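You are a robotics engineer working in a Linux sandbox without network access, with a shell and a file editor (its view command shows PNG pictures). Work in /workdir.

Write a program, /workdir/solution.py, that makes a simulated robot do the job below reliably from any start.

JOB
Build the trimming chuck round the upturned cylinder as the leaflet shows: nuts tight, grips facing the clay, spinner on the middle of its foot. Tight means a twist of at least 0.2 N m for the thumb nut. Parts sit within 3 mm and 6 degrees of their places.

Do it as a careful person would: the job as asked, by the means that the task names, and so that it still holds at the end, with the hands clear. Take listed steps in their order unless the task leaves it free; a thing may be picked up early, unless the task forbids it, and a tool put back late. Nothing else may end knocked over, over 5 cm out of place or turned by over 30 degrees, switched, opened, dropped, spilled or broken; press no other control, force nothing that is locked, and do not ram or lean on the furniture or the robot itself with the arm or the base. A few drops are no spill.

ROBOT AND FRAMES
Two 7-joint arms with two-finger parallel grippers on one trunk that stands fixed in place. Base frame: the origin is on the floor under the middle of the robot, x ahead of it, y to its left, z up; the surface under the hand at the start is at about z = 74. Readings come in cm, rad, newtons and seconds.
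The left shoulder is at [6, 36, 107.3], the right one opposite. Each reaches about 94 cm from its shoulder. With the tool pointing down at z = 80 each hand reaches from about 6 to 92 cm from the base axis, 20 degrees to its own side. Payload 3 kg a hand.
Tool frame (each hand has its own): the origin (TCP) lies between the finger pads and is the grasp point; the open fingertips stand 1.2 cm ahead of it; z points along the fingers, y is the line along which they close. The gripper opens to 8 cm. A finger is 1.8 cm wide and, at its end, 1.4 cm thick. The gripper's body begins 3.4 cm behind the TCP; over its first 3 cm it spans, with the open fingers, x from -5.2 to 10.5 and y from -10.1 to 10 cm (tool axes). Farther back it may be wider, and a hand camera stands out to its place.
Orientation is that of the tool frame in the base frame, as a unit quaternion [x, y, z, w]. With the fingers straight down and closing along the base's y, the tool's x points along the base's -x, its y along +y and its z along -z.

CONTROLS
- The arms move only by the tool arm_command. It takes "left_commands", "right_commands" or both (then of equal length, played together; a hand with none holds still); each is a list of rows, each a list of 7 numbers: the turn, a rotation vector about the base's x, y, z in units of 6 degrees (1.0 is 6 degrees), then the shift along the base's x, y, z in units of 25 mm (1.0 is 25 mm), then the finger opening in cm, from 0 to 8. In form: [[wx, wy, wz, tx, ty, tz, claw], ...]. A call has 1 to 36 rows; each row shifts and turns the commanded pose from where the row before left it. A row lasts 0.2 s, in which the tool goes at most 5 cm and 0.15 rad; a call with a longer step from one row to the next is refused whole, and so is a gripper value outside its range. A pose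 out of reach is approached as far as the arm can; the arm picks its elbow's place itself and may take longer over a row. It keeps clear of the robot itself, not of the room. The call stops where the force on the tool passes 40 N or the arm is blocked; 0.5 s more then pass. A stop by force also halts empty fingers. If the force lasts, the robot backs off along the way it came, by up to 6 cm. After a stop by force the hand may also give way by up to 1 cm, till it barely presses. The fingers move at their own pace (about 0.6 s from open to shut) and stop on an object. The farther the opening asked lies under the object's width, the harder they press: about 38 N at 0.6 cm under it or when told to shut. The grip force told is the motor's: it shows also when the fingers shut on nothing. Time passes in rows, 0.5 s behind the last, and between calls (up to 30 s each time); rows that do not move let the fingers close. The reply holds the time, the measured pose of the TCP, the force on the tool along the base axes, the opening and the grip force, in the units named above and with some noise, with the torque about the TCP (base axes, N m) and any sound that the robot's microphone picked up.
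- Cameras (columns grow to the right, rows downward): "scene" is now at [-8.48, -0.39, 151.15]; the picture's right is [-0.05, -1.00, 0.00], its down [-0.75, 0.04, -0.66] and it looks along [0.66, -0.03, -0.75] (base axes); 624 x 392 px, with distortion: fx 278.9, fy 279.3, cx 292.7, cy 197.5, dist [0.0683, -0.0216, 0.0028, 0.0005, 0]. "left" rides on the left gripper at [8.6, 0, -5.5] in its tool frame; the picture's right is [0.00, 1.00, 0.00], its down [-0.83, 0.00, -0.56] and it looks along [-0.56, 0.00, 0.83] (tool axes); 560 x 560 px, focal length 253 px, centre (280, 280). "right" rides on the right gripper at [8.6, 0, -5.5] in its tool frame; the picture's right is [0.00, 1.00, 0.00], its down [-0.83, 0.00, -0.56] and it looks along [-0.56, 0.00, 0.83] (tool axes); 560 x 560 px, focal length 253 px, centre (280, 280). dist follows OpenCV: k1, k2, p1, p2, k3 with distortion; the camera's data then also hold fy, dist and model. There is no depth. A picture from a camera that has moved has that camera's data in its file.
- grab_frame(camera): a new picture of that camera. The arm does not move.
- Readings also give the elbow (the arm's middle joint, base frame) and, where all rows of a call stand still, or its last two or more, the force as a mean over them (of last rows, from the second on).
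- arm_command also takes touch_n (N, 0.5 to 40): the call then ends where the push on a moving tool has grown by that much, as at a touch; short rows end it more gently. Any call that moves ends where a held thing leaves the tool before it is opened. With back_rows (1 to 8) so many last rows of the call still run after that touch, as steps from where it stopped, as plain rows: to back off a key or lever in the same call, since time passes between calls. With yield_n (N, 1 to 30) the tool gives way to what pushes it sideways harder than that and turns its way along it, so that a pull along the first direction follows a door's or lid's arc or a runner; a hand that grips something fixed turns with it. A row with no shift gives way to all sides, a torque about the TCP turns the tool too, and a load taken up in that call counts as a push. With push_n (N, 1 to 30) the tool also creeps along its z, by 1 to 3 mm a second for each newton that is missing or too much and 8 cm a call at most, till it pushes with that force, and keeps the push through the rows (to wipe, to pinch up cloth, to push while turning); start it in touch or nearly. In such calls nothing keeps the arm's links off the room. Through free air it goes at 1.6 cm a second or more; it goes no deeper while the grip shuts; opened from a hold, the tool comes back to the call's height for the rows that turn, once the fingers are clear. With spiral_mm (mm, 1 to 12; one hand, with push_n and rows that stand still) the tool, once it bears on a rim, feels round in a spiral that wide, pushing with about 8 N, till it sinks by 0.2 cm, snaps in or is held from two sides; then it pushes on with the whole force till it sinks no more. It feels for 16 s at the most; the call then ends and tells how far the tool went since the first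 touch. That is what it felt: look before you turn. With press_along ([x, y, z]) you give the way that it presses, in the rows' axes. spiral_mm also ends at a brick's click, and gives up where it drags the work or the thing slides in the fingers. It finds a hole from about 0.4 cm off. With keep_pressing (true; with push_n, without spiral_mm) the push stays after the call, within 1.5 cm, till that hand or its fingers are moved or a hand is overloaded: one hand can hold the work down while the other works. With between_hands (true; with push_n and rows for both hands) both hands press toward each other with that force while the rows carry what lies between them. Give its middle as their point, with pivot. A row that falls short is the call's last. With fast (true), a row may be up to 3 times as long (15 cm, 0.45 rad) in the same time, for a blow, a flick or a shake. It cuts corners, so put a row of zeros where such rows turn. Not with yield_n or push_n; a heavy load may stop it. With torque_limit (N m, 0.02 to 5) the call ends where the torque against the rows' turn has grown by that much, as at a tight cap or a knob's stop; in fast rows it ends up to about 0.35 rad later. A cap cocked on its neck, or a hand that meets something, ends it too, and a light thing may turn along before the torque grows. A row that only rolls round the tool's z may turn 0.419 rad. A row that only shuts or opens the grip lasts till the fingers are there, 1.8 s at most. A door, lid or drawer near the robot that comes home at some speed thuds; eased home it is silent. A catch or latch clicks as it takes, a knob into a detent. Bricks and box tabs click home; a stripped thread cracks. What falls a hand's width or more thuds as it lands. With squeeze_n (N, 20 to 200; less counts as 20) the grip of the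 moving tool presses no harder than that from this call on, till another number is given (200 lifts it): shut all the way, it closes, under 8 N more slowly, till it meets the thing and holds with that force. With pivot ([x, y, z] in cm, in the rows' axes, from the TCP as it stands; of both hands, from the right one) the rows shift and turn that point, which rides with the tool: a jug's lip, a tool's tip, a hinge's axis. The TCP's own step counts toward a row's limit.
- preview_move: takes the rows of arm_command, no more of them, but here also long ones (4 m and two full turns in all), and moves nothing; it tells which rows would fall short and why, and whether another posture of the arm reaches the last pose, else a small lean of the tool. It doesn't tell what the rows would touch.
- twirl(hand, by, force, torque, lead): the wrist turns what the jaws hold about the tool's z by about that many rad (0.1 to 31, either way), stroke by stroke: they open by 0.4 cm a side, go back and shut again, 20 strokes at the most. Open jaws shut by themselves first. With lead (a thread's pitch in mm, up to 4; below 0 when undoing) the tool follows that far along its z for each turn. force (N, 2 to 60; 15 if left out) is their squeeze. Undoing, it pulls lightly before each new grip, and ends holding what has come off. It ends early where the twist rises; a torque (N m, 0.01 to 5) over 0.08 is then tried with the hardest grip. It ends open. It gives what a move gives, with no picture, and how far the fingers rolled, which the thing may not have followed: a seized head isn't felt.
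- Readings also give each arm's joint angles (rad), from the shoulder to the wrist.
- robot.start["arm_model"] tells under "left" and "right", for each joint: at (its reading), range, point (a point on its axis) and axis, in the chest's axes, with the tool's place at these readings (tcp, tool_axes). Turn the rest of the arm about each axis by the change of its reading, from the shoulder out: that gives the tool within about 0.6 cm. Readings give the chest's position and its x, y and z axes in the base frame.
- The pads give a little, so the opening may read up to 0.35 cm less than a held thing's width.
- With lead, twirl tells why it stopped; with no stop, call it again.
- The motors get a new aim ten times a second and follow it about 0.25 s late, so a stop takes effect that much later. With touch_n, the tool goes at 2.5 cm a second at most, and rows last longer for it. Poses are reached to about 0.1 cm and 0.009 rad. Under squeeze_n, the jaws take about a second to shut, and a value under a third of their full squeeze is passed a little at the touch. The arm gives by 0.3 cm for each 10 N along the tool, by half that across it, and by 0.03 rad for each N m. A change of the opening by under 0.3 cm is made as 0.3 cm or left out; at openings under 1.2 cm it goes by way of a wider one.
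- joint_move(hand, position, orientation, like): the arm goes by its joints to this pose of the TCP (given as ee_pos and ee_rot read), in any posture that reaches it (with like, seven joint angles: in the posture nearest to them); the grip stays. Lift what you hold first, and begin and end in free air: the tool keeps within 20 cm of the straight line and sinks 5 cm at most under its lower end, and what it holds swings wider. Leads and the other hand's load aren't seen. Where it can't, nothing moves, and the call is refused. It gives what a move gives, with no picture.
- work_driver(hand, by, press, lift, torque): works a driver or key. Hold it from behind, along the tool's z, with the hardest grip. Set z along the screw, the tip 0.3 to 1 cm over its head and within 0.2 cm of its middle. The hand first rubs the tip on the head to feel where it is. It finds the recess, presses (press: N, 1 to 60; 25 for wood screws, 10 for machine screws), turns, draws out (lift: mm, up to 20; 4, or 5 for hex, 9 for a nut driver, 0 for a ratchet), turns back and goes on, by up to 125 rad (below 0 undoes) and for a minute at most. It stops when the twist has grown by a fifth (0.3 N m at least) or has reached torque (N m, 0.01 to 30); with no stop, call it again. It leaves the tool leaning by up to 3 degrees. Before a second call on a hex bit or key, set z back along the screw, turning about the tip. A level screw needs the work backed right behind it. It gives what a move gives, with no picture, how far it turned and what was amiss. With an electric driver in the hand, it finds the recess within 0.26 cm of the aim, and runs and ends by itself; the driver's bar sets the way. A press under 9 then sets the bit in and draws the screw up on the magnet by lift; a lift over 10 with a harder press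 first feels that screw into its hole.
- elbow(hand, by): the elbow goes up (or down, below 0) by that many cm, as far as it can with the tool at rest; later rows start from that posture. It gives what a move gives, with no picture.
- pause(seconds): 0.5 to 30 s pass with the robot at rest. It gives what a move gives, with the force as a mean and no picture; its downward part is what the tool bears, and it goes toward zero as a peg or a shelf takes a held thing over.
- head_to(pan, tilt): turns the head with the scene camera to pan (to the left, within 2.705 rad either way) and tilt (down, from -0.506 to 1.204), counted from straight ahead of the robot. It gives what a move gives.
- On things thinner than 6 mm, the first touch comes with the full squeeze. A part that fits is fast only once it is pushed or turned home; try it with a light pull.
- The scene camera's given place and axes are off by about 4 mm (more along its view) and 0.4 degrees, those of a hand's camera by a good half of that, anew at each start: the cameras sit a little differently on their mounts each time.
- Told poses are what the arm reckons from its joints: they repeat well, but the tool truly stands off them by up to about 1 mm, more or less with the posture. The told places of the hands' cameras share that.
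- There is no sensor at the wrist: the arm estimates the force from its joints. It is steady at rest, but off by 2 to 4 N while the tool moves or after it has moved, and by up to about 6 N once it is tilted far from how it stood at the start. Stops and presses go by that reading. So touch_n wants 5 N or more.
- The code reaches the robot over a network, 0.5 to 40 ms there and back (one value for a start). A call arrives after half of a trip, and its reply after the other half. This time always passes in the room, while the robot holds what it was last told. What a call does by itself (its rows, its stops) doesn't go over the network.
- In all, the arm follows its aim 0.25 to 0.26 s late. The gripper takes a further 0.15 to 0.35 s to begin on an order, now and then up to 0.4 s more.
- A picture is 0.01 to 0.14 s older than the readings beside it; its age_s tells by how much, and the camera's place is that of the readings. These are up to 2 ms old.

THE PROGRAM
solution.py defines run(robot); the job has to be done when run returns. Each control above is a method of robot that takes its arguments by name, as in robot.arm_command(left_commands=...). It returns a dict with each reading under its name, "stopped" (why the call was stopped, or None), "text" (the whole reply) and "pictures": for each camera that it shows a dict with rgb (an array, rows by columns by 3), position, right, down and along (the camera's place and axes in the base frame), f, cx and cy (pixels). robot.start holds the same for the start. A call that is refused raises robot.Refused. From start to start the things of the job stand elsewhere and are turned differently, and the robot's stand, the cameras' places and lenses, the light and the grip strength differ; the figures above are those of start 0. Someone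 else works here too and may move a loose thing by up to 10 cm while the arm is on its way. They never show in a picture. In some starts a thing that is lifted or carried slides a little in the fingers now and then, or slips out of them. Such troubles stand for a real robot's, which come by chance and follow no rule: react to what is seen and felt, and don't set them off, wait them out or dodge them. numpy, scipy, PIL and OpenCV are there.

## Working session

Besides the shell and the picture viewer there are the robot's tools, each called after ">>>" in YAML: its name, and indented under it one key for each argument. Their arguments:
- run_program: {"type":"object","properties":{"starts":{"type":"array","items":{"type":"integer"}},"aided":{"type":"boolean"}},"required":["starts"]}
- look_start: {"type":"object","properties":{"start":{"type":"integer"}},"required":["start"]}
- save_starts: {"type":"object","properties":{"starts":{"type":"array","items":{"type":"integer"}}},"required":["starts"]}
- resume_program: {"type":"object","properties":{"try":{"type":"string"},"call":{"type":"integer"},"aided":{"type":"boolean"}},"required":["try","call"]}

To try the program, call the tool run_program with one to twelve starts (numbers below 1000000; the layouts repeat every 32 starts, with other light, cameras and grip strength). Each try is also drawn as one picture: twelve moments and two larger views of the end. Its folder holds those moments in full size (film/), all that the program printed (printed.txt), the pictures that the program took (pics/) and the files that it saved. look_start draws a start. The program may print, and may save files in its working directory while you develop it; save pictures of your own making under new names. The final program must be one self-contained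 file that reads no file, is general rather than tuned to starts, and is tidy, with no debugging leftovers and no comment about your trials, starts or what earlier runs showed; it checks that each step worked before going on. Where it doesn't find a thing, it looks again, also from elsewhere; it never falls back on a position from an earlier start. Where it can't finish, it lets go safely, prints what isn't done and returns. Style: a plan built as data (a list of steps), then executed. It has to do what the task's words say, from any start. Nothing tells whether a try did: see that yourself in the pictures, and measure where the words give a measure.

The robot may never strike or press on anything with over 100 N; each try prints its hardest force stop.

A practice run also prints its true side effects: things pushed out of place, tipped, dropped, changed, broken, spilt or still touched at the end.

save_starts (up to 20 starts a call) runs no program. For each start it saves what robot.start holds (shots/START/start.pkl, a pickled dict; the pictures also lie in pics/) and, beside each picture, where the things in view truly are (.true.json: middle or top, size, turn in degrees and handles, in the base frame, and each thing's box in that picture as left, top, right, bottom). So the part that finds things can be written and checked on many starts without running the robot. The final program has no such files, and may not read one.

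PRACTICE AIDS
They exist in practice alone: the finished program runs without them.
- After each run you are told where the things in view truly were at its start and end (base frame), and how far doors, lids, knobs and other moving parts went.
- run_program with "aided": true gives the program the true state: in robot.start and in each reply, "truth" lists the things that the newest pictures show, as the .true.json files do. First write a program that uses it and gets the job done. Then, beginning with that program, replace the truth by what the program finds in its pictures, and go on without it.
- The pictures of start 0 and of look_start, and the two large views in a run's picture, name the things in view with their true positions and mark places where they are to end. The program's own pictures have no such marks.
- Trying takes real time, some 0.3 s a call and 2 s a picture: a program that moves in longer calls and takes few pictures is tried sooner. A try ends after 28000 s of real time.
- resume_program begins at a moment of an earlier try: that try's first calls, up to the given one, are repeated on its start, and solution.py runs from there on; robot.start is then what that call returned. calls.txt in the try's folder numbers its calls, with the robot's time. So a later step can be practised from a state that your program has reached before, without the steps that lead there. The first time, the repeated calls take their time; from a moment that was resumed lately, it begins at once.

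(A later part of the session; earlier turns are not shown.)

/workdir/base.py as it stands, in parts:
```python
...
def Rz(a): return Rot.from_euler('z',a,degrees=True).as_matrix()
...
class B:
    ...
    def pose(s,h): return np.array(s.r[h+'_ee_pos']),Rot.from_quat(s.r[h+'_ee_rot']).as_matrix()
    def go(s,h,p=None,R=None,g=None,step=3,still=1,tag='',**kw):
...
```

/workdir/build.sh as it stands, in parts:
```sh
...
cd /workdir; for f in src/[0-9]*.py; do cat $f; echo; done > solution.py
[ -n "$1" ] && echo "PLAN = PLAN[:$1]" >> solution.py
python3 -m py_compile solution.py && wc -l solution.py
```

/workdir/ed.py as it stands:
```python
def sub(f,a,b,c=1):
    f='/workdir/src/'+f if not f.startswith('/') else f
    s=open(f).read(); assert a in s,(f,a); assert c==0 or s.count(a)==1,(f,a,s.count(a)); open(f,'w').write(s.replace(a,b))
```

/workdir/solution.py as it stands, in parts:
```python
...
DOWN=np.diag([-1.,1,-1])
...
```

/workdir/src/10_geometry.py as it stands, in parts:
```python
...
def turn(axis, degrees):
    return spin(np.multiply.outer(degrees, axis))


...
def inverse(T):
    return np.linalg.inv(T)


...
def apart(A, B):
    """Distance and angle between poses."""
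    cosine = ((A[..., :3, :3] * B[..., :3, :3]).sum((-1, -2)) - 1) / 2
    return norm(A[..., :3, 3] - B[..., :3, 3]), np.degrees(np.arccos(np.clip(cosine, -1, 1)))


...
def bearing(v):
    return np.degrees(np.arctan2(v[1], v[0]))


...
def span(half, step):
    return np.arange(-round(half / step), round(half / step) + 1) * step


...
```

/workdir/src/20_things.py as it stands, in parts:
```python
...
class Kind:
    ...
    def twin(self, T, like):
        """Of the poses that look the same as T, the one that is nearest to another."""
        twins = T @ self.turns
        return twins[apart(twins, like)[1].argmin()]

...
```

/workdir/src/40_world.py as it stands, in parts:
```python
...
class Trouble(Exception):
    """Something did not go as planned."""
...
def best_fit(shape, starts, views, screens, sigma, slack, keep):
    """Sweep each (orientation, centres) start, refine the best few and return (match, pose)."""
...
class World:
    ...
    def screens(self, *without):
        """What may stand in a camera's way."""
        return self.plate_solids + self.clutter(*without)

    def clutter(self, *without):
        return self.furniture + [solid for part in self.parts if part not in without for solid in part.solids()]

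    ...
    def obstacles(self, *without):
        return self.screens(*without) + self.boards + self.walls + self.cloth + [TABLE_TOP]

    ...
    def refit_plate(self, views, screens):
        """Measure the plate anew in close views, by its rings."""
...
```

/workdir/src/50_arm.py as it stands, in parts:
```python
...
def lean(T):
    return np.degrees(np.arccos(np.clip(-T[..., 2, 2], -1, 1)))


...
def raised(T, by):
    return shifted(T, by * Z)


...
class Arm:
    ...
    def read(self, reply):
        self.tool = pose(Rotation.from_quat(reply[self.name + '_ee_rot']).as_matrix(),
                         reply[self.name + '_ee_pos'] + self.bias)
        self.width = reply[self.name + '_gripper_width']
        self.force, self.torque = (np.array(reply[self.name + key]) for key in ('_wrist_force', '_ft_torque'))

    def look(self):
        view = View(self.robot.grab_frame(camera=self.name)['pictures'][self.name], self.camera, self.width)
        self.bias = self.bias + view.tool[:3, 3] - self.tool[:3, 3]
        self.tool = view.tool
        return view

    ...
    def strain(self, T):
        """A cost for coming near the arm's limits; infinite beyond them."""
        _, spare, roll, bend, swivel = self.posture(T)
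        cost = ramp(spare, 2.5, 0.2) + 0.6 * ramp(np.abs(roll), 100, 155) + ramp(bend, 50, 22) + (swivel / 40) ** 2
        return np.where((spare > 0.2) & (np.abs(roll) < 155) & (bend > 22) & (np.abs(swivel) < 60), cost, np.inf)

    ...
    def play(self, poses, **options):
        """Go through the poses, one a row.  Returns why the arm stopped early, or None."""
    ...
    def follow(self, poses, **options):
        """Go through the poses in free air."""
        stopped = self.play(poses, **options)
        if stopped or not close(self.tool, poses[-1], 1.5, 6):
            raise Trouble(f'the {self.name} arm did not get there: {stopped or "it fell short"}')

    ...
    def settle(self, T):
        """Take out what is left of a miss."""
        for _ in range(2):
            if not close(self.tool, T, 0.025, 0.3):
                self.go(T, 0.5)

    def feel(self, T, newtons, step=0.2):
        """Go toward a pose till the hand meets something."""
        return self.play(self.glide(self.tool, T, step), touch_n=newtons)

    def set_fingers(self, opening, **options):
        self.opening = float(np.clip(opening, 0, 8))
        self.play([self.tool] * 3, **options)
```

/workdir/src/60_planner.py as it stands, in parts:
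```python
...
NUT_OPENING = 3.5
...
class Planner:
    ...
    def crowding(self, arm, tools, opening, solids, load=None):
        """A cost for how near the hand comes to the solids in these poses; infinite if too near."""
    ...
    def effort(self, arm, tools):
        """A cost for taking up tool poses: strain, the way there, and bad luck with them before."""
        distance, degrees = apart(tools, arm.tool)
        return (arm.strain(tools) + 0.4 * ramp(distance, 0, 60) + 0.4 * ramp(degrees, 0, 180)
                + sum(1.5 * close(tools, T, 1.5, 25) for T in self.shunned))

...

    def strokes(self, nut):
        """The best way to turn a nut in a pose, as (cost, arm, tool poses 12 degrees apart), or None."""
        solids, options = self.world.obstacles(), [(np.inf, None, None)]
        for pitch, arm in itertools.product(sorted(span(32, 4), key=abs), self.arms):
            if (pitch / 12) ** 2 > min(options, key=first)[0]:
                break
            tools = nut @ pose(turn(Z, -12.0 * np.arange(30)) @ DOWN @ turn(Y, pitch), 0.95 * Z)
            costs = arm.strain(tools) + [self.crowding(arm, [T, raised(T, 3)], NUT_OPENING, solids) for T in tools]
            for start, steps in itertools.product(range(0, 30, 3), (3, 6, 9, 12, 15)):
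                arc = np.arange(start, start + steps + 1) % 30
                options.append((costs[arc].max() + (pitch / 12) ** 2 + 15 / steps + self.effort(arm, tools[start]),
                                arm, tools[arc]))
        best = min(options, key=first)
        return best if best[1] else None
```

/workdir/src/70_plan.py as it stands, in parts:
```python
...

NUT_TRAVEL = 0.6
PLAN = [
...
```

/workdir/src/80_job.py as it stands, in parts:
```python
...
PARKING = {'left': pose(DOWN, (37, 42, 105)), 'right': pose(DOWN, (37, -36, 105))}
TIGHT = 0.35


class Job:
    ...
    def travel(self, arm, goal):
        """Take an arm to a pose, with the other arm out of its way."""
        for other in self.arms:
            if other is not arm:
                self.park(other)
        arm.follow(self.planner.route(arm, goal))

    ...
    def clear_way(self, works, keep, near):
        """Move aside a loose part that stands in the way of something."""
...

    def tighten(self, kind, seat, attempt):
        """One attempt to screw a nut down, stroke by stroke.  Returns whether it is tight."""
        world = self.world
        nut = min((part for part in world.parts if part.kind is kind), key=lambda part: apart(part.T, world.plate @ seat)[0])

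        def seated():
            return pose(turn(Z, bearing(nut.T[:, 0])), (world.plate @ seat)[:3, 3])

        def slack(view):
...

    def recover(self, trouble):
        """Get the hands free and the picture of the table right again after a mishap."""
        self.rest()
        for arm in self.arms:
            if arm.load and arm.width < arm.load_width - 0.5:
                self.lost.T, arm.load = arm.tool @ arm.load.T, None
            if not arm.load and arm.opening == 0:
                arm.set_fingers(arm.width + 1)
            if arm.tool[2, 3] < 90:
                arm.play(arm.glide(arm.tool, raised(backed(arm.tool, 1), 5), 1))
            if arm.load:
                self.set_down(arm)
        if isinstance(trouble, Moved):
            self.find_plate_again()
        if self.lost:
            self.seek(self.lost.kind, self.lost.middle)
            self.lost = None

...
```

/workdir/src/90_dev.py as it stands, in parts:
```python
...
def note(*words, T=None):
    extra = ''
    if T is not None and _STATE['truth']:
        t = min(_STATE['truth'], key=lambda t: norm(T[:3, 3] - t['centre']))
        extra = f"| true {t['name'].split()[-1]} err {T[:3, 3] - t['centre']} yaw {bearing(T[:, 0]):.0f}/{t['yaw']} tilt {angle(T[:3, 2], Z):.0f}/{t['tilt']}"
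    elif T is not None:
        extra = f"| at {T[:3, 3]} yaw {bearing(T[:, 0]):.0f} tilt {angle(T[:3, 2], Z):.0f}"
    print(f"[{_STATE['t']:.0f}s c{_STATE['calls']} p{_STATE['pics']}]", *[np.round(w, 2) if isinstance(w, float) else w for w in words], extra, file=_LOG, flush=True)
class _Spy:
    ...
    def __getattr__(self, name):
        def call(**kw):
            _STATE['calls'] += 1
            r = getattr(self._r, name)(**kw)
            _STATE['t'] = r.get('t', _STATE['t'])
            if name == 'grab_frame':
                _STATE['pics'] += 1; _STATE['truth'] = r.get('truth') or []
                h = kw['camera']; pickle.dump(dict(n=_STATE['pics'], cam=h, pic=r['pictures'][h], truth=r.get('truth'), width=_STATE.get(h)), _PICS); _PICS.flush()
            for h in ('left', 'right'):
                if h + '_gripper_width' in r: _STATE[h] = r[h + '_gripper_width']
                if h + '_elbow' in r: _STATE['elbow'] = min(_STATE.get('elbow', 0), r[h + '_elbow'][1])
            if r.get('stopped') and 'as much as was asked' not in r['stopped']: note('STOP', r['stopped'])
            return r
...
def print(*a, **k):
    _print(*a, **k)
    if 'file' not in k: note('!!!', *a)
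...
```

>>> resume_program:
  try: "runs/014_start6"
  call: 232
  aided: true

```text
start 6: the program ran to its end; ended at 608 s after 168 calls; force stops 0; side effects: tc nut2 is still touched; picture: runs/016_start6/film.png
truly, at the start (base frame, cm): chuck plate middle [64.4, 16.5, 76.6], turned -88.0 degrees; chuck slider middle [67.3, 50.6, 75.8], turned 167.0 degrees; chuck rod middle [76.0, 51.0, 77.9], turned -90.0 degrees; rubber grip middle [47.9, -22.4, 75.0], turned -8.0 degrees; chuck slider middle [66.0, 44.5, 75.8], turned 0.0 degrees; chuck rod middle [76.0, 44.5, 77.9], turned -90.0 degrees; rubber grip middle [73.0, -25.9, 75.0], turned -144.0 degrees; chuck slider middle [48.5, 35.4, 74.9], turned -7.0 degrees; chuck rod middle [76.0, 38.0, 77.9], turned -90.0 degrees; rubber grip middle [80.6, -16.4, 75.6], turned 139.0 degrees; rim cushion middle [41.8, -5.8, 74.5], turned 36.0 degrees; leather-hard cylinder middle [64.8, -3.6, 79.1], turned -163.0 degrees; trimming spinner middle [66.5, -13.5, 75.6], turned -90.0 degrees; thumb nut middle [67.2, 31.6, 74.7], turned -101.0 degrees; thumb nut middle [74.5, 60.0, 74.7], turned 25.0 degrees; thumb nut middle [45.9, 30.7, 74.7], turned 75.0 degrees
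truly, at the end (base frame, cm): chuck plate middle [64.4, 16.5, 76.6], turned -88.0 degrees; chuck slider middle [60.4, 22.8, 77.1], turned 122.0 degrees; chuck rod middle [76.0, 51.0, 77.9], turned -90.0 degrees; rubber grip middle [47.9, -22.4, 75.0], turned -8.0 degrees; chuck slider middle [71.7, 16.8, 77.1], turned 2.0 degrees; chuck rod middle [76.0, 44.5, 77.9], turned -90.0 degrees; rubber grip middle [73.0, -25.9, 75.0], turned -144.0 degrees; chuck slider middle [60.9, 9.9, 77.1], turned -118.0 degrees; chuck rod middle [76.0, 38.0, 77.9], turned -90.0 degrees; rubber grip middle [80.6, -16.4, 75.6], turned 139.0 degrees; rim cushion middle [41.8, -5.8, 74.5], turned 36.0 degrees; leather-hard cylinder middle [64.8, -3.6, 79.1], turned -163.0 degrees; trimming spinner middle [66.5, -13.5, 75.6], turned -90.0 degrees; thumb nut middle [67.2, 31.6, 74.7], turned -101.0 degrees; thumb nut middle [74.5, 60.0, 74.7], turned 25.0 degrees; thumb nut middle [73.8, 16.9, 78.7], turned 29.0 degrees
2.48 34.0
60 -0.05 -0.02 2.48 [-88.0, 149.0]   | 120 -0.19 -0.21 2.48 [-88.0, 89.0]   | 130 -0.03 -0.02 2.48    | 133 -0.03 -0.07 2.48    | 136 -0.06 -0.06 2.48 [-88.0, 73.0]   | 139 -0.03 -0.03 2.48    | 142 0.16 0.15 2.48    | 145 0.22 0.22 2.48    | 148 -0.04 -0.05 2.48 [-88.0, 61.0]   | 151 -0.1 -0.11 2.48    | 154 0.02 -0.04 2.48    | 156 0.08 0.01 2.48 [-88.0, 53.0]   | 158 0.08 0.07 2.48    | 160 0.11 0.07 2.48 [-88.0, 49.0]   | 162 0.03 0.03 2.48    | 164 0.09 0.07 2.48 [-88.0, 45.0]   | 166 0.22 0.08 2.48    | 168 0.2 0.17 2.48 [-88.0, 42.0]   | 170 0.32 0.17 2.48    | 172 0.24 0.1 2.48 [-88.0, 39.0]   | 174 0.35 0.19 2.44    | 176 0.34 0.16 2.44 [-88.0, 36.0]   | 178 0.45 0.27 2.44    | 180 0.38 0.11 2.44 [-88.0, 35.0]   | 182 0.09 0.09 2.44    | 184 0.29 0.24 2.48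 [-88.0, 34.0]   | 186 0.35 0.23 2.48    | 188 0.36 0.28 2.51 [-88.0, 34.0]   | 190 0.2 0.17 2.51    | 192 0.34 0.2 2.51 [-88.0, 33.0]   | 194 0.12 0.03 2.51    | 196 0.25 0.04 2.51 [-88.0, 33.0]   | 198 0.26 0.17 2.51    | 200 0.16 0.05 2.51 [-88.0, 33.0]   | 202 0.27 0.04 2.51    | 204 0.27 0.23 2.48 [-88.0, 33.0]   | 206 0.25 0.08 2.48    | 208 0.24 0.04 2.48 [-88.0, 33.0]   | 210 0.1 -0.09 2.48    | 212 0.3 0.1 2.44 [-88.0, 33.0]   | 214 0.31 0.28 2.44    | 216 0.45 0.11 2.44 [-88.0, 32.0]   | 218 0.41 0.34 2.44    | 220 0.53 0.27 2.44 [-88.0, 31.0]   | 222 0.45 0.29 2.48    | 224 0.44 0.18 2.48 [-88.0, 30.0]   | 226 0.38 0.19 2.51    | 228 0.47 0.32 2.51 [-88.0, 29.0]   |
```

```bash
cd /workdir; cp base.py solution.py; cat >> solution.py <<'E'
def run(robot):
    b=B(robot); h='left'; b.g[h]=0
    p,R=b.pose(h)
    def tr():
        r=robot.grab_frame(camera=h)
        return [t['yaw'] for t in r['truth'] if ('nut' in t['name'] and np.hypot(*(np.array(t['centre'])-p)[:2])<2) or 'plate' in t['name']]
    b.go(h,p,R,still=3,squeeze_n=200)
    for k in range(4):
        b.go(h,p,Rz(-180)@R if 0 else Rz(-175)@R,still=0); t=b.r[h+'_ft_torque'][2]
        print(k,t,b.r[h+'_gripper_width'],tr(),[k for k in b.r if not k.startswith(('left','right','chest','head'))])
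        t0=b.r['t']; b.r=robot.arm_command(left_commands=[[0]*6+[3.5]]); print('open',b.r['t']-t0,b.r[h+'_gripper_width']); b.g[h]=3.5
        b.go(h,p,R,still=0)
        t0=b.r['t']; b.r=robot.arm_command(left_commands=[[0]*6+[0]]); print('shut',b.r['t']-t0,b.r[h+'_gripper_width'],b.r[h+'_finger_force']); b.g[h]=0
    for q in (0.5,0.8,1.5):
        b.r=robot.twirl(hand=h,by=2.0,torque=q,force=60)
        print(q,b.r['text'][:260].replace('\n',' '),{k:v for k,v in b.r.items() if not k.startswith(('left','right','chest','head','text','truth','pictures'))},tr())
E
```

```text
(no output)
```

>>> resume_program:
  try: "runs/014_start6"
  call: 232
  aided: true

```text
start 6: the program ran to its end; ended at 558 s after 27 calls; force stops 0; side effects: none; picture: runs/017_start6/film.png
truly, at the start (base frame, cm): chuck plate middle [64.4, 16.5, 76.6], turned -88.0 degrees; chuck slider middle [67.3, 50.6, 75.8], turned 167.0 degrees; chuck rod middle [76.0, 51.0, 77.9], turned -90.0 degrees; rubber grip middle [47.9, -22.4, 75.0], turned -8.0 degrees; chuck slider middle [66.0, 44.5, 75.8], turned 0.0 degrees; chuck rod middle [76.0, 44.5, 77.9], turned -90.0 degrees; rubber grip middle [73.0, -25.9, 75.0], turned -144.0 degrees; chuck slider middle [48.5, 35.4, 74.9], turned -7.0 degrees; chuck rod middle [76.0, 38.0, 77.9], turned -90.0 degrees; rubber grip middle [80.6, -16.4, 75.6], turned 139.0 degrees; rim cushion middle [41.8, -5.8, 74.5], turned 36.0 degrees; leather-hard cylinder middle [64.8, -3.6, 79.1], turned -163.0 degrees; trimming spinner middle [66.5, -13.5, 75.6], turned -90.0 degrees; thumb nut middle [67.2, 31.6, 74.7], turned -101.0 degrees; thumb nut middle [74.5, 60.0, 74.7], turned 25.0 degrees; thumb nut middle [45.9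, 30.7, 74.7], turned 75.0 degrees
truly, at the end (base frame, cm): chuck plate middle [64.4, 16.5, 76.6], turned -88.0 degrees; chuck slider middle [60.5, 22.8, 77.1], turned 122.0 degrees; chuck rod middle [76.0, 51.0, 77.9], turned -90.0 degrees; rubber grip middle [47.9, -22.4, 75.0], turned -8.0 degrees; chuck slider middle [71.7, 16.8, 77.1], turned 2.0 degrees; chuck rod middle [76.0, 44.5, 77.9], turned -90.0 degrees; rubber grip middle [73.0, -25.9, 75.0], turned -144.0 degrees; chuck slider middle [60.9, 9.9, 77.1], turned -118.0 degrees; chuck rod middle [76.0, 38.0, 77.9], turned -90.0 degrees; rubber grip middle [80.6, -16.4, 75.6], turned 139.0 degrees; rim cushion middle [41.8, -5.8, 74.5], turned 36.0 degrees; leather-hard cylinder middle [64.8, -3.6, 79.1], turned -163.0 degrees; trimming spinner middle [66.5, -13.5, 75.6], turned -90.0 degrees; thumb nut middle [67.2, 31.6, 74.7], turned -101.0 degrees; thumb nut middle [74.5, 60.0, 74.7], turned 25.0 degrees; thumb nut middle [73.8, 16.9, 78.7], turned 28.0 degrees
0 0.33 2.48 [-88.0, 37.0] ['stopped', 'text', 't', 'truth', 'pictures']
open 1.099999999999966 3.46
shut 1.3000000000000114 2.48 34.5
1 -0.11 2.48 [-88.0, 31.0] ['stopped', 'text', 't', 'truth', 'pictures']
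open 1.2000000000000455 3.46
shut 1.0 2.44 34.9
2 -0.02 2.48 [-88.0, 30.0] ['stopped', 'text', 't', 'truth', 'pictures']
open 1.0 3.46
shut 1.099999999999966 2.48 35.3
3 0.07 2.48 [-88.0, 29.0] ['stopped', 'text', 't', 'truth', 'pictures']
open 1.1000000000000227 3.46
shut 1.1000000000000227 2.48 34.8
0.5 t: 526.9 left_ee_pos: [73.78, 16.78, 79.55] left_ee_rot: [0.785, 0.619, 0.002, 0.002] left_wrist_force: [-0.6, -3.1, 2.1] left_mean force: [-0.58, -2.56, 1.69] left_ft_torque: [0.33, 0.05, 0.12] left_gripper_width: 3.86 left_finger_force: 0.1 left_joint angles {'stopped': None, 't': 526.9, 'fingers rolled': 2.007, 'strokes': 2} [-88.0, 29.0]
0.8 t: 535.3 left_ee_pos: [73.73, 16.88, 79.61] left_ee_rot: [0.946, -0.324, 0.006, -0.002] left_wrist_force: [1.8, -1.7, -0.3] left_mean force: [1.55, -1.48, -0.33] left_ft_torque: [0.22, 0.15, -0.03] left_gripper_width: 3.89 left_finger_force: 0.0 left_joint ang {'stopped': None, 't': 535.3, 'fingers rolled': 2.007, 'strokes': 2} [-88.0, 28.0]
1.5 t: 558.4 left_ee_pos: [73.77, 16.83, 79.63] left_ee_rot: [0.963, -0.268, 0.007, 0.002] left_wrist_force: [0.4, -1.5, 0.5] left_mean force: [0.41, -1.68, 0.46] left_ft_torque: [0.17, -0.01, 0.05] left_gripper_width: 3.96 left_finger_force: 0.0 left_joint angles {'stopped': None, 't': 558.4, 'fingers rolled': 2.007, 'strokes': 2} [-88.0, 28.0]
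```

```bash
cd /workdir
python3 - <<'E'
from ed import sub
s=open('/workdir/src/80_job.py').read()
a=s.index('    def tighten(self'); b=s.index('    def recover(self')
new='''    def gauge(self, arm, nut, seat):
        """Measure how high a nut stands on its stud and how it is turned."""
        world, view = self.world, arm.look()
        world.refit_plate([view], world.clutter())
        heights = (world.plate @ seat)[:3, 3] + np.outer(np.arange(0, 0.8, 0.1), Z)
        good, T = best_fit(NUT, [(R, heights) for R in nut.kind.orientations[0]], [view], world.screens(nut),
                           (0.02, 0.02, 0.5, 0.5, 0.5, 15), 0.2, 3)
        note('gauge', round(good, 2), (T - world.plate @ seat)[:3, 3], T=T)
        if good < nut.kind.clear:
            raise Trouble('the nut is not seen on its stud')
        nut.T = nut.kind.twin(pose(turn(Z, bearing(T[:, 0])), T[:3, 3]), nut.T)
        nut.seat = inverse(world.plate) @ nut.T

    def turn_nut(self, nut, seat, degrees):
        """Turn a nut with the hardest grip, stroke by stroke.  Returns how far it lagged, up to whole flats."""
        def seated():
            return self.world.plate @ pose(nut.seat[:3, :3], seat[:3, 3])

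        def turned(by):
            return seated() @ pose(turn(Z, -by), -NUT_PITCH * by / 360 * Z) @ hold

        if not self.planner.strokes(seated(), degrees):
            self.clear_way(lambda: self.planner.strokes(seated(), degrees), [], [nut.middle])
            raise Trouble('something stood in the way of the nut')
        _, arm, hold, sweep = self.planner.strokes(seated(), degrees)
        note('strokes', arm.name, round(lean(turned(0))), sweep)
        arm.opening = 6
        self.travel(arm, raised(turned(0), 4))
        self.gauge(arm, nut, seat)
        arm.opening = NUT_OPENING
        arm.go(raised(turned(0), 2))
        arm.settle(raised(turned(0), 2))
        if arm.feel(turned(0), 8, 0.5):
            raise Trouble('the fingers met something by the nut')
        arm.settle(turned(0))
        count = int(np.ceil(degrees / sweep))
        arc = [turned(by) for by in np.linspace(0, degrees / count, int(degrees / count / 8) + 2)]
        for stroke in range(count):
            if stroke:
                arm.follow(arc[-2::-1])
            arm.set_fingers(0, squeeze_n=200)
            if not 2 < arm.width < 2.8:
                raise Trouble('the fingers missed the nut')
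            arm.follow(arc[1:])
            note('stroke', stroke, arm.width, arm.torque, arm.force)
            arm.set_fingers(NUT_OPENING)
        arm.go(raised(arm.tool, 4), 1)
        arm.set_fingers(6)
        before = nut.seat
        self.gauge(arm, nut, seat)
        return (bearing(nut.seat[:, 0]) - bearing(before[:, 0]) + degrees) % 36

    def tighten(self, kind, seat, attempt):
        """One attempt to screw a nut down.  Returns whether it is tight.

        The hardest grip slips over the nut's corners at about 0.4 N m, so a nut that is down and
        stays behind in a last short stroke is tight.
        """
        nut = min((part for part in self.world.parts if part.kind is kind and part.seat is not None),
                  key=lambda part: apart(part.seat, seat)[0])
        self.turn_nut(nut, seat, 360 * (max((nut.seat - seat)[2, 3], 0) / NUT_PITCH + 0.5))
        if (nut.seat - seat)[2, 3] > 0.12:
            return False
        lag = self.turn_nut(nut, seat, 24)
        note('lag', round(lag))
        return 12 < lag < 30

'''
open('/workdir/src/80_job.py','w').write(s[:a]+new+s[b:])
sub('80_job.py','TIGHT = 0.35\n','')
sub('70_plan.py','NUT_TRAVEL = 0.6','NUT_TRAVEL, NUT_PITCH = 0.6, 0.1')
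s=open('/workdir/src/60_planner.py').read()
a=s.index('    def strokes(self')
new='''    def strokes(self, nut, degrees):
        """The best way to turn a nut, as (cost, arm, first tool pose in the nut's frame, stroke), or None."""
        solids, options = self.world.obstacles(), [(np.inf, None)]
        for pitch, arm in itertools.product(sorted(span(32, 4), key=abs), self.arms):
            if (pitch / 12) ** 2 > min(options, key=first)[0]:
                break
            holds = pose(turn(Z, -12.0 * np.arange(30)) @ DOWN @ turn(Y, pitch), 0.95 * Z)
            tools = nut @ holds
            costs = arm.strain(tools) + [self.crowding(arm, [T, raised(T, 3)], NUT_OPENING, solids) for T in tools]
            for start, steps in itertools.product(range(0, 30, 3), range(2, 16)):
                worst = costs[np.arange(start, start + steps + 1) % 30].max()
                options.append((worst + (pitch / 12) ** 2 + degrees / steps / 120 + self.effort(arm, tools[start]),
                                arm, holds[start], 12 * steps))
        best = min(options, key=first)
        return best if best[1] else None
'''
open('/workdir/src/60_planner.py','w').write(s[:a]+new)
sub('50_arm.py','self.play([self.tool] * 3, **options)','self.play([self.tool], **options)')
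sub('90_dev.py',"            if r.get('stopped') and","            for k in r:\n                if 'sound' in k or 'heard' in k: note('SOUND', k, r[k])\n            if r.get('stopped') and")
E
sed -i 's/^\[ -n "$1" \] && echo "PLAN = PLAN\[:$1\]"/[ -n "$1" ] \&\& echo "PLAN = $1"/' build.sh; cat build.sh; ./build.sh "[s for k,s in enumerate(PLAN) if k not in (4,8)]"; tail -2 solution.py
```

```text
#!/bin/bash
# ./build.sh [limit]  -> development build
cd /workdir; for f in src/[0-9]*.py; do cat $f; echo; done > solution.py
[ -n "$1" ] && echo "PLAN = $1" >> solution.py
python3 -m py_compile solution.py && wc -l solution.py
1684 solution.py

PLAN = [s for k,s in enumerate(PLAN) if k not in (4,8)]
```

>>> run_program:
  starts: [2,3,4,6,7,9,10,13]
  aided: true

```text
start 2: the program ran to its end; ended at 1264 s after 692 calls; force stops 0; side effects: none; picture: runs/018_start2/film.png
truly, at the start (base frame, cm): chuck plate middle [66.4, 9.0, 76.6], turned -98.0 degrees; chuck slider middle [89.8, 34.2, 74.9], turned 29.0 degrees; chuck rod middle [76.0, 41.0, 77.9], turned -90.0 degrees; rubber grip middle [64.2, -15.4, 75.9], turned 155.0 degrees; chuck slider middle [66.0, 34.5, 75.8], turned 0.0 degrees; chuck rod middle [76.0, 34.5, 77.9], turned -90.0 degrees; rubber grip middle [55.3, -15.4, 75.9], turned 132.0 degrees; chuck slider middle [65.8, 50.9, 74.9], turned -179.0 degrees; chuck rod middle [76.0, 28.0, 77.9], turned -90.0 degrees; rubber grip middle [39.9, -12.0, 75.0], turned 52.0 degrees; rim cushion middle [82.0, -31.2, 74.5], turned -10.0 degrees; leather-hard cylinder middle [76.6, -17.9, 79.1], turned -101.0 degrees; trimming spinner middle [65.4, -23.3, 75.6], turned -86.0 degrees; thumb nut middle [73.1, 46.5, 75.2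], turned 174.0 degrees; thumb nut middle [49.6, 34.0, 74.7], turned 56.0 degrees; thumb nut middle [69.3, 29.7, 75.6], turned 40.0 degrees
truly, at the end (base frame, cm): chuck plate middle [66.4, 9.1, 76.6], turned -98.0 degrees; chuck slider middle [61.8, 3.3, 77.1], turned -128.0 degrees; chuck rod middle [71.7, 8.3, 79.2], turned -98.0 degrees; rubber grip middle [64.7, 13.5, 81.8], turned 111.0 degrees; chuck slider middle [73.7, 8.0, 77.1], turned -9.0 degrees; chuck rod middle [63.1, 4.9, 79.2], turned 142.0 degrees; rubber grip middle [63.5, 5.4, 81.8], turned -128.0 degrees; chuck slider middle [63.7, 16.0, 77.1], turned 111.0 degrees; chuck rod middle [64.4, 14.2, 79.2], turned -69.0 degrees; rubber grip middle [71.0, 8.4, 81.8], turned -8.0 degrees; rim cushion middle [66.5, 9.1, 76.7], turned 110.0 degrees; leather-hard cylinder middle [66.4, 9.0, 81.4], turned -72.0 degrees; trimming spinner middle [66.3, 9.0, 86.4], turned -74.0 degrees; thumb nut middle [60.6, 1.7, 79.3], turned 178.0 degrees; thumb nut middle [63.0, 17.8, 78.7], turned 30.0 degrees; thumb nut middle [75.7, 7.7, 79.3], turned -170.0 degrees
mount rod: the rod is not where it was
mount grip: the grip does not go in
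mount grip: the grip sits badly in the fingers
t 1264 calls 692 pics 114 real 2204 cpu 125 elbow -37.3

start 3: the program ran to its end; ended at 1328 s after 617 calls; force stops 1, the hardest at 40 N; side effects: none; picture: runs/018_start3/film.png
truly, at the start (base frame, cm): chuck plate middle [68.1, 19.9, 76.6], turned -86.0 degrees; chuck slider middle [37.4, 51.7, 74.9], turned -83.0 degrees; chuck rod middle [76.0, 51.0, 77.9], turned -90.0 degrees; rubber grip middle [65.3, -1.3, 75.9], turned 91.0 degrees; chuck slider middle [66.0, 44.5, 75.8], turned 0.0 degrees; chuck rod middle [76.0, 44.5, 77.9], turned -90.0 degrees; rubber grip middle [72.8, -18.6, 75.9], turned -56.0 degrees; chuck slider middle [49.6, 41.9, 74.9], turned 107.0 degrees; chuck rod middle [76.0, 38.0, 77.9], turned -90.0 degrees; rubber grip middle [47.9, -22.1, 75.0], turned 102.0 degrees; rim cushion middle [71.5, 1.6, 75.4], turned -88.0 degrees; leather-hard cylinder middle [74.8, -11.9, 79.1], turned 91.0 degrees; trimming spinner middle [66.5, -13.5, 75.6], turned -90.0 degrees; thumb nut middle [72.4, 42.5, 75.6], turned -114.0 degrees; thumb nut middle [47.1, 26.8, 74.7], turned -120.0 degrees; thumb nut middle [68.3, 61.2, 74.7], turned -144.0 degrees
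truly, at the end (base frame, cm): chuck plate middle [68.2, 20.1, 76.6], turned -87.0 degrees; chuck slider middle [64.2, 26.3, 77.1], turned 123.0 degrees; chuck rod middle [73.5, 20.3, 79.2], turned -88.0 degrees; rubber grip middle [40.1, -9.8, 75.0], turned 90.0 degrees; chuck slider middle [75.5, 20.4, 77.1], turned 2.0 degrees; chuck rod middle [76.0, 44.5, 77.9], turned -90.0 degrees; rubber grip middle [40.0, 18.1, 75.0], turned -59.0 degrees; chuck slider middle [64.8, 13.5, 77.1], turned -117.0 degrees; chuck rod middle [75.9, 38.0, 77.9], turned -90.0 degrees; rubber grip middle [47.9, -22.1, 75.0], turned 102.0 degrees; rim cushion middle [68.3, 20.1, 76.7], turned -85.0 degrees; leather-hard cylinder middle [40.1, 4.1, 78.2], turned 91.0 degrees; trimming spinner middle [50.1, 12.1, 74.7], turned -159.0 degrees; thumb nut middle [63.9, 11.7, 79.3], turned 116.0 degrees; thumb nut middle [77.6, 20.5, 79.3], turned -160.0 degrees; thumb nut middle [63.2, 28.0, 78.7], turned -103.0 degrees
mount slider: the slider is not where it was
mount rod: the rod is not where it was
mount rod: the rod is not where it was
mount rod: the rod is not where it was
mount rod: the rod is not where it was
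mount rod: the rod is not where it was
mount rod: the rod is not where it was
mount rod: the rod is not where it was
mount rod: the left arm did not get there: stopped in row 2 (left hand): the force on the tool passed its limit at 40 N (the readings are from after the stop); the commanded pose is now the measured one
mount rod: the rod is not where it was
Stopped: too many attempts.  Not done: mount rod, mount rod, mount cylinder, mount grip, mount grip, mount grip, mount spinner
t 1328 calls 617 pics 121 real 2132 cpu 411 elbow -40.6

start 4: the program ran to its end; ended at 987 s after 576 calls; force stops 0; side effects: none; picture: runs/018_start4/film.png
truly, at the start (base frame, cm): chuck plate middle [65.5, 13.0, 76.6], turned -90.0 degrees; chuck slider middle [46.1, 47.4, 74.9], turned 36.0 degrees; chuck rod middle [76.0, 46.0, 77.9], turned -90.0 degrees; rubber grip middle [40.9, -21.0, 75.0], turned -36.0 degrees; chuck slider middle [66.0, 39.5, 75.8], turned 0.0 degrees; chuck rod middle [76.0, 39.5, 77.9], turned -90.0 degrees; rubber grip middle [58.9, -2.0, 75.6], turned -63.0 degrees; chuck slider middle [65.8, 46.0, 75.8], turned -47.0 degrees; chuck rod middle [76.0, 33.0, 77.9], turned -90.0 degrees; rubber grip middle [66.4, -32.2, 75.0], turned 136.0 degrees; rim cushion middle [56.9, -13.2, 75.4], turned -88.0 degrees; leather-hard cylinder middle [86.7, -18.2, 76.7], turned 92.0 degrees; trimming spinner middle [66.5, -18.5, 75.6], turned -90.0 degrees; thumb nut middle [88.5, 45.1, 74.7], turned -18.0 degrees; thumb nut middle [44.3, 40.5, 74.7], turned -177.0 degrees; thumb nut middle [61.8, 57.3, 74.7], turned -168.0 degrees
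truly, at the end (base frame, cm): chuck plate middle [65.4, 13.1, 76.6], turned -90.0 degrees; chuck slider middle [72.7, 13.1, 77.1], turned 0.0 degrees; chuck rod middle [62.7, 17.8, 79.2], turned -150.0 degrees; rubber grip middle [70.0, 13.1, 81.8], turned 0.0 degrees; chuck slider middle [61.7, 19.5, 77.1], turned 119.0 degrees; chuck rod middle [70.7, 13.1, 79.2], turned -180.0 degrees; rubber grip middle [63.0, 9.0, 81.8], turned -120.0 degrees; chuck slider middle [61.6, 6.6, 77.1], turned -120.0 degrees; chuck rod middle [62.7, 8.4, 79.2], turned 150.0 degrees; rubber grip middle [63.1, 17.2, 81.8], turned 120.0 degrees; rim cushion middle [65.5, 13.1, 76.7], turned 19.0 degrees; leather-hard cylinder middle [65.5, 13.0, 81.4], turned -139.0 degrees; trimming spinner middle [65.5, 13.0, 86.4], turned -91.0 degrees; thumb nut middle [60.7, 5.0, 79.3], turned 6.0 degrees; thumb nut middle [74.8, 13.1, 79.3], turned 162.0 degrees; thumb nut middle [60.7, 21.3, 78.7], turned 150.0 degrees
mount slider: the left arm did not get there: stopped in row 4 (left hand): the held thing left the tool; the commanded pose is now the measured one
mount slider: the left arm did not get there: stopped in row 6 (left hand): the held thing left the tool; the commanded pose is now the measured one
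t 987 calls 576 pics 96 real 1494 cpu 74 elbow -37.22

start 6: the program ran to its end; ended at 862 s after 414 calls; force stops 0; side effects: none; picture: runs/018_start6/film.png
truly, at the start (base frame, cm): chuck plate middle [64.4, 16.5, 76.6], turned -88.0 degrees; chuck slider middle [67.3, 50.6, 75.8], turned 167.0 degrees; chuck rod middle [76.0, 51.0, 77.9], turned -90.0 degrees; rubber grip middle [47.9, -22.4, 75.0], turned -8.0 degrees; chuck slider middle [66.0, 44.5, 75.8], turned 0.0 degrees; chuck rod middle [76.0, 44.5, 77.9], turned -90.0 degrees; rubber grip middle [73.0, -25.9, 75.0], turned -144.0 degrees; chuck slider middle [48.5, 35.4, 74.9], turned -7.0 degrees; chuck rod middle [76.0, 38.0, 77.9], turned -90.0 degrees; rubber grip middle [80.6, -16.4, 75.6], turned 139.0 degrees; rim cushion middle [41.8, -5.8, 74.5], turned 36.0 degrees; leather-hard cylinder middle [64.8, -3.6, 79.1], turned -163.0 degrees; trimming spinner middle [66.5, -13.5, 75.6], turned -90.0 degrees; thumb nut middle [67.2, 31.6, 74.7], turned -101.0 degrees; thumb nut middle [74.5, 60.0, 74.7], turned 25.0 degrees; thumb nut middle [45.9, 30.7, 74.7], turned 75.0 degrees
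truly, at the end (base frame, cm): chuck plate middle [64.3, 16.6, 76.6], turned -88.0 degrees; chuck slider middle [60.4, 22.8, 77.1], turned 123.0 degrees; chuck rod middle [76.0, 51.0, 77.9], turned -90.0 degrees; rubber grip middle [47.9, -22.4, 75.0], turned -8.0 degrees; chuck slider middle [71.8, 16.9, 77.1], turned 3.0 degrees; chuck rod middle [76.0, 44.5, 77.9], turned -90.0 degrees; rubber grip middle [73.0, -25.9, 75.0], turned -144.0 degrees; chuck slider middle [60.9, 10.0, 77.1], turned -118.0 degrees; chuck rod middle [76.0, 38.0, 77.9], turned -90.0 degrees; rubber grip middle [80.6, -16.4, 75.6], turned 139.0 degrees; rim cushion middle [64.4, 16.6, 76.7], turned 114.0 degrees; leather-hard cylinder middle [64.8, -3.6, 79.1], turned -163.0 degrees; trimming spinner middle [66.5, -13.5, 75.6], turned -90.0 degrees; thumb nut middle [73.7, 17.0, 79.3], turned -52.0 degrees; thumb nut middle [59.3, 24.5, 78.7], turned -29.0 degrees; thumb nut middle [60.0, 8.2, 79.3], turned 81.0 degrees
mount slider: the left arm did not get there: stopped in row 7 (left hand): the held thing left the tool; the commanded pose is now the measured one
mount nut: the nut is not where it was
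mount nut: the left arm did not get there: stopped in row 5 (left hand): the held thing left the tool; the commanded pose is now the measured one
mount rod: the rod is not where it was
mount rod: the rod is not where it was
mount rod: the rod is not where it was
mount rod: the rod is not where it was
mount rod: the rod is not where it was
mount rod: the rod cannot be taken
mount rod: the way is blocked
mount rod: the way is blocked
mount rod: the way is blocked
mount rod: the rod is not where it was
mount rod: the rod cannot be taken
mount rod: the rod is not where it was
mount rod: the rod cannot be taken
mount rod: the way is blocked
Stopped: too many attempts.  Not done: mount rod, mount rod, mount rod, mount cylinder, mount grip, mount grip, mount grip, mount spinner
t 862 calls 414 pics 85 real 1447 cpu 226 elbow -37.29

start 7: the program ran to its end; ended at 1016 s after 454 calls; force stops 0; side effects: none; picture: runs/018_start7/film.png
truly, at the start (base frame, cm): chuck plate middle [72.3, 4.1, 76.6], turned -94.0 degrees; chuck slider middle [53.2, 18.3, 74.9], turned 25.0 degrees; chuck rod middle [81.0, 36.0, 77.9], turned -90.0 degrees; rubber grip middle [79.8, -33.3, 75.9], turned -84.0 degrees; chuck slider middle [71.0, 29.5, 75.8], turned 0.0 degrees; chuck rod middle [81.0, 29.5, 77.9], turned -90.0 degrees; rubber grip middle [72.9, -11.1, 75.0], turned 2.0 degrees; chuck slider middle [72.1, 44.6, 74.9], turned 148.0 degrees; chuck rod middle [81.0, 23.0, 77.9], turned -90.0 degrees; rubber grip middle [79.5, -10.8, 75.2], turned -1.0 degrees; rim cushion middle [64.5, -16.5, 75.4], turned 158.0 degrees; leather-hard cylinder middle [53.2, -35.4, 78.2], turned -148.0 degrees; trimming spinner middle [71.5, -28.5, 75.6], turned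 -90.0 degrees; thumb nut middle [64.0, 21.7, 75.6], turned -109.0 degrees; thumb nut middle [92.6, 42.3, 74.7], turned 99.0 degrees; thumb nut middle [54.8, 43.2, 74.7], turned 68.0 degrees
truly, at the end (base frame, cm): chuck plate middle [72.3, 4.1, 76.6], turned -94.0 degrees; chuck slider middle [79.6, 3.6, 77.1], turned -4.0 degrees; chuck rod middle [81.0, 36.0, 77.9], turned -90.0 degrees; rubber grip middle [79.8, -33.3, 75.9], turned -84.0 degrees; chuck slider middle [68.2, -2.0, 77.1], turned -124.0 degrees; chuck rod middle [81.0, 29.5, 77.9], turned -90.0 degrees; rubber grip middle [72.9, -11.1, 75.0], turned 2.0 degrees; chuck slider middle [68.9, 10.8, 77.1], turned 116.0 degrees; chuck rod middle [81.0, 23.0, 77.9], turned -90.0 degrees; rubber grip middle [79.5, -10.8, 75.2], turned -1.0 degrees; rim cushion middle [72.1, 4.1, 76.8], turned 154.0 degrees; leather-hard cylinder middle [53.2, -35.4, 78.2], turned -148.0 degrees; trimming spinner middle [71.5, -28.5, 75.6], turned -90.0 degrees; thumb nut middle [81.6, 3.5, 79.3], turned -57.0 degrees; thumb nut middle [68.1, 12.5, 78.7], turned -177.0 degrees; thumb nut middle [67.1, -3.7, 79.3], turned -68.0 degrees
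mount nut: the nut is not where it was
mount rod: the rod is not where it was
mount rod: the rod is not where it was
mount rod: the rod is not where it was
mount rod: the rod is not where it was
mount rod: the rod is not where it was
mount rod: the rod is not where it was
mount rod: the way is blocked
mount rod: the way is blocked
mount rod: the way is blocked
mount rod: the way is blocked
mount rod: the way is blocked
mount rod: the way is blocked
mount rod: the way is blocked
mount rod: the way is blocked
Stopped: too many attempts.  Not done: mount rod, mount rod, mount rod, mount cylinder, mount grip, mount grip, mount grip, mount spinner
t 1016 calls 454 pics 99 real 1755 cpu 326 elbow -37.51

start 9: the program ran to its end; ended at 2403 s after 1256 calls; force stops 0; side effects: none; picture: runs/018_start9/film.png
truly, at the start (base frame, cm): chuck plate middle [71.7, 17.7, 76.6], turned -96.0 degrees; chuck slider middle [46.8, 50.4, 74.9], turned 6.0 degrees; rubber grip middle [86.6, -14.8, 75.2], turned 113.0 degrees; chuck slider middle [69.6, 44.1, 75.8], turned -1.0 degrees; rubber grip middle [77.7, -13.6, 75.9], turned 112.0 degrees; chuck slider middle [85.4, 45.3, 75.4], turned 148.0 degrees; chuck rod middle [79.5, 37.4, 77.9], turned -91.0 degrees; rubber grip middle [79.1, -2.5, 75.9], turned -49.0 degrees; rim cushion middle [57.5, -19.5, 75.3], turned -133.0 degrees; leather-hard cylinder middle [54.7, -5.5, 78.7], turned -27.0 degrees; trimming spinner middle [71.5, -13.5, 75.6], turned -90.0 degrees; thumb nut middle [75.3, 58.8, 74.7], turned -10.0 degrees; thumb nut middle [51.4, 42.7, 74.7], turned -159.0 degrees; thumb nut middle [59.2, 46.6, 75.6], turned 145.0 degrees; trimming board middle [71.0, -8.5, 74.4], turned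 -90.0 degrees; slider board middle [69.6, 44.1, 75.3], turned -91.0 degrees
truly, at the end (base frame, cm): chuck plate middle [71.7, 17.8, 76.6], turned -96.0 degrees; chuck slider middle [68.6, 24.6, 77.1], turned 114.0 degrees; chuck rod middle [77.2, 17.3, 79.2], turned -6.0 degrees; rubber grip middle [39.1, 3.9, 75.0], turned -180.0 degrees; chuck slider middle [79.1, 17.0, 77.1], turned -6.0 degrees; chuck rod middle [68.5, 13.3, 79.2], turned -35.0 degrees; rubber grip middle [69.8, 22.1, 81.8], turned 114.0 degrees; chuck slider middle [67.3, 11.7, 77.1], turned -126.0 degrees; chuck rod middle [69.5, 22.8, 79.2], turned -66.0 degrees; rubber grip middle [76.6, 17.4, 81.8], turned -6.0 degrees; rim cushion middle [71.6, 17.9, 76.7], turned -5.0 degrees; leather-hard cylinder middle [72.0, 17.6, 81.4], turned -17.0 degrees; trimming spinner middle [71.5, -13.5, 75.6], turned -90.0 degrees; thumb nut middle [66.2, 10.2, 79.3], turned -36.0 degrees; thumb nut middle [81.0, 16.8, 79.3], turned -168.0 degrees; thumb nut middle [67.8, 26.4, 78.7], turned -139.0 degrees
mount slider: the left arm did not get there: stopped in row 3 (left hand): the held thing left the tool; the commanded pose is now the measured one
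mount grip: the right arm did not get there: stopped in row 7 (right hand): the arm was blocked (forearm on something outside); the commanded pose is now the measured one
mount grip: the grip does not go in
mount grip: the grip does not go in
mount grip: the grip does not go in
mount grip: the grip does not go in
mount grip: the grip does not go in
mount grip: the grip does not go in
mount grip: the grip does not go in
mount grip: the grip does not go in
mount grip: the grip does not go in
mount grip: the grip does not go in
mount grip: the grip does not go in
mount grip: the grip does not go in
mount grip: the grip does not go in
Stopped: too many attempts.  Not done: mount grip, mount spinner
t 2403 calls 1256 pics 183 real 4336 cpu 174 elbow -42.9

start 10: the program ran to its end; ended at 1178 s after 319 calls; force stops 0; side effects: none; picture: runs/018_start10/film.png
truly, at the start (base frame, cm): chuck plate middle [65.8, -0.6, 76.6], turned -89.0 degrees; chuck slider middle [47.2, 9.0, 74.9], turned 132.0 degrees; chuck rod middle [76.0, 31.0, 77.9], turned -90.0 degrees; rubber grip middle [60.3, -17.0, 75.6], turned -66.0 degrees; chuck slider middle [66.0, 24.5, 75.8], turned 0.0 degrees; chuck rod middle [76.0, 24.5, 77.9], turned -90.0 degrees; rubber grip middle [61.4, -46.7, 75.0], turned -168.0 degrees; chuck slider middle [64.4, 15.0, 75.8], turned -14.0 degrees; chuck rod middle [76.0, 18.0, 77.9], turned -90.0 degrees; rubber grip middle [40.3, -25.2, 75.0], turned 172.0 degrees; rim cushion middle [57.2, -39.6, 75.2], turned -99.0 degrees; leather-hard cylinder middle [78.6, -32.5, 79.1], turned 155.0 degrees; trimming spinner middle [66.5, -33.5, 75.6], turned -90.0 degrees; thumb nut middle [64.9, 33.5, 75.6], turned 24.0 degrees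; thumb nut middle [61.2, 43.0, 74.7], turned -8.0 degrees; thumb nut middle [71.4, 41.0, 74.7], turned -31.0 degrees
truly, at the end (base frame, cm): chuck plate middle [65.7, -0.6, 76.6], turned -89.0 degrees; chuck slider middle [61.8, 5.7, 77.1], turned 121.0 degrees; chuck rod middle [76.0, 31.0, 77.9], turned -90.0 degrees; rubber grip middle [60.3, -17.0, 75.6], turned -66.0 degrees; chuck slider middle [73.1, -0.4, 77.1], turned 1.0 degrees; chuck rod middle [76.0, 24.5, 77.9], turned -90.0 degrees; rubber grip middle [61.4, -46.7, 75.0], turned -168.0 degrees; chuck slider middle [62.2, -7.0, 77.1], turned -119.0 degrees; chuck rod middle [76.0, 18.0, 77.9], turned -90.0 degrees; rubber grip middle [40.3, -25.2, 75.0], turned 172.0 degrees; rim cushion middle [57.2, -39.6, 75.2], turned -99.0 degrees; leather-hard cylinder middle [78.6, -32.5, 79.1], turned 155.0 degrees; trimming spinner middle [66.5, -33.5, 75.6], turned -90.0 degrees; thumb nut middle [75.1, -0.4, 79.3], turned -17.0 degrees; thumb nut middle [61.2, 43.0, 74.7], turned -8.0 degrees; thumb nut middle [60.8, 7.5, 78.7], turned -138.0 degrees
mount nut: the way is blocked
mount nut: the way is blocked
mount nut: the way is blocked
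mount nut: the way is blocked
mount nut: the way is blocked
mount nut: the way is blocked
mount nut: the way is blocked
mount nut: the way is blocked
mount nut: the way is blocked
mount nut: the way is blocked
mount nut: the way is blocked
mount nut: the way is blocked
mount nut: the way is blocked
mount nut: the way is blocked
Stopped: too many attempts.  Not done: mount nut, mount cushion, mount rod, mount rod, mount rod, mount cylinder, mount grip, mount grip, mount grip, mount spinner
t 1178 calls 319 pics 66 real 2919 cpu 1437 elbow -56.31

start 13: the program ran to its end; ended at 1099 s after 559 calls; force stops 0; side effects: none; picture: runs/018_start13/film.png
truly, at the start (base frame, cm): chuck plate middle [66.0, 13.4, 76.6], turned -97.0 degrees; chuck slider middle [48.8, 44.8, 74.9], turned -97.0 degrees; chuck rod middle [76.0, 46.0, 77.9], turned -90.0 degrees; rubber grip middle [88.6, -12.6, 75.0], turned 105.0 degrees; chuck slider middle [66.0, 39.5, 75.8], turned 0.0 degrees; chuck rod middle [76.0, 39.5, 77.9], turned -90.0 degrees; rubber grip middle [58.1, -21.5, 75.9], turned -123.0 degrees; chuck slider middle [71.6, 54.7, 74.9], turned -117.0 degrees; chuck rod middle [76.0, 33.0, 77.9], turned -90.0 degrees; rubber grip middle [71.5, -31.5, 75.0], turned 121.0 degrees; rim cushion middle [70.2, -6.4, 75.4], turned -52.0 degrees; leather-hard cylinder middle [39.6, -10.2, 78.2], turned -75.0 degrees; trimming spinner middle [66.5, -18.5, 75.6], turned -90.0 degrees; thumb nut middle [58.9, 37.7, 75.6], turned -28.0 degrees; thumb nut middle [61.3, 55.7, 74.7], turned -136.0 degrees; thumb nut middle [52.9, 29.7, 75.6], turned -161.0 degrees
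truly, at the end (base frame, cm): chuck plate middle [66.0, 13.4, 76.6], turned -97.0 degrees; chuck slider middle [61.6, 7.5, 77.1], turned -126.0 degrees; chuck rod middle [76.0, 46.1, 77.9], turned -90.0 degrees; rubber grip middle [39.9, 16.1, 75.0], turned 119.0 degrees; chuck slider middle [73.2, 12.6, 77.1], turned -7.0 degrees; chuck rod middle [76.0, 39.6, 77.9], turned -90.0 degrees; rubber grip middle [58.1, -21.5, 75.9], turned -123.0 degrees; chuck slider middle [63.0, 20.2, 77.1], turned 114.0 degrees; chuck rod middle [40.2, 3.9, 77.0], turned -90.0 degrees; rubber grip middle [71.5, -31.5, 75.0], turned 121.0 degrees; rim cushion middle [66.1, 13.4, 76.8], turned 69.0 degrees; leather-hard cylinder middle [39.6, -10.2, 78.2], turned -75.0 degrees; trimming spinner middle [66.5, -18.5, 75.6], turned -90.0 degrees; thumb nut middle [62.2, 22.1, 78.7], turned -43.0 degrees; thumb nut middle [60.3, 5.9, 79.3], turned -145.0 degrees; thumb nut middle [75.3, 12.3, 79.3], turned -97.0 degrees
mount cushion: the cushion is not where it was
mount cushion: the fingers met something by the cushion
mount rod: the rod is not where it was
mount rod: the way is blocked
mount rod: the way is blocked
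mount rod: the way is blocked
Stopped: too many attempts.  Not done: mount rod, mount rod, mount rod, mount cylinder, mount grip, mount grip, mount grip, mount spinner
t 1099 calls 559 pics 98 real 1661 cpu 212 elbow -48.0
```

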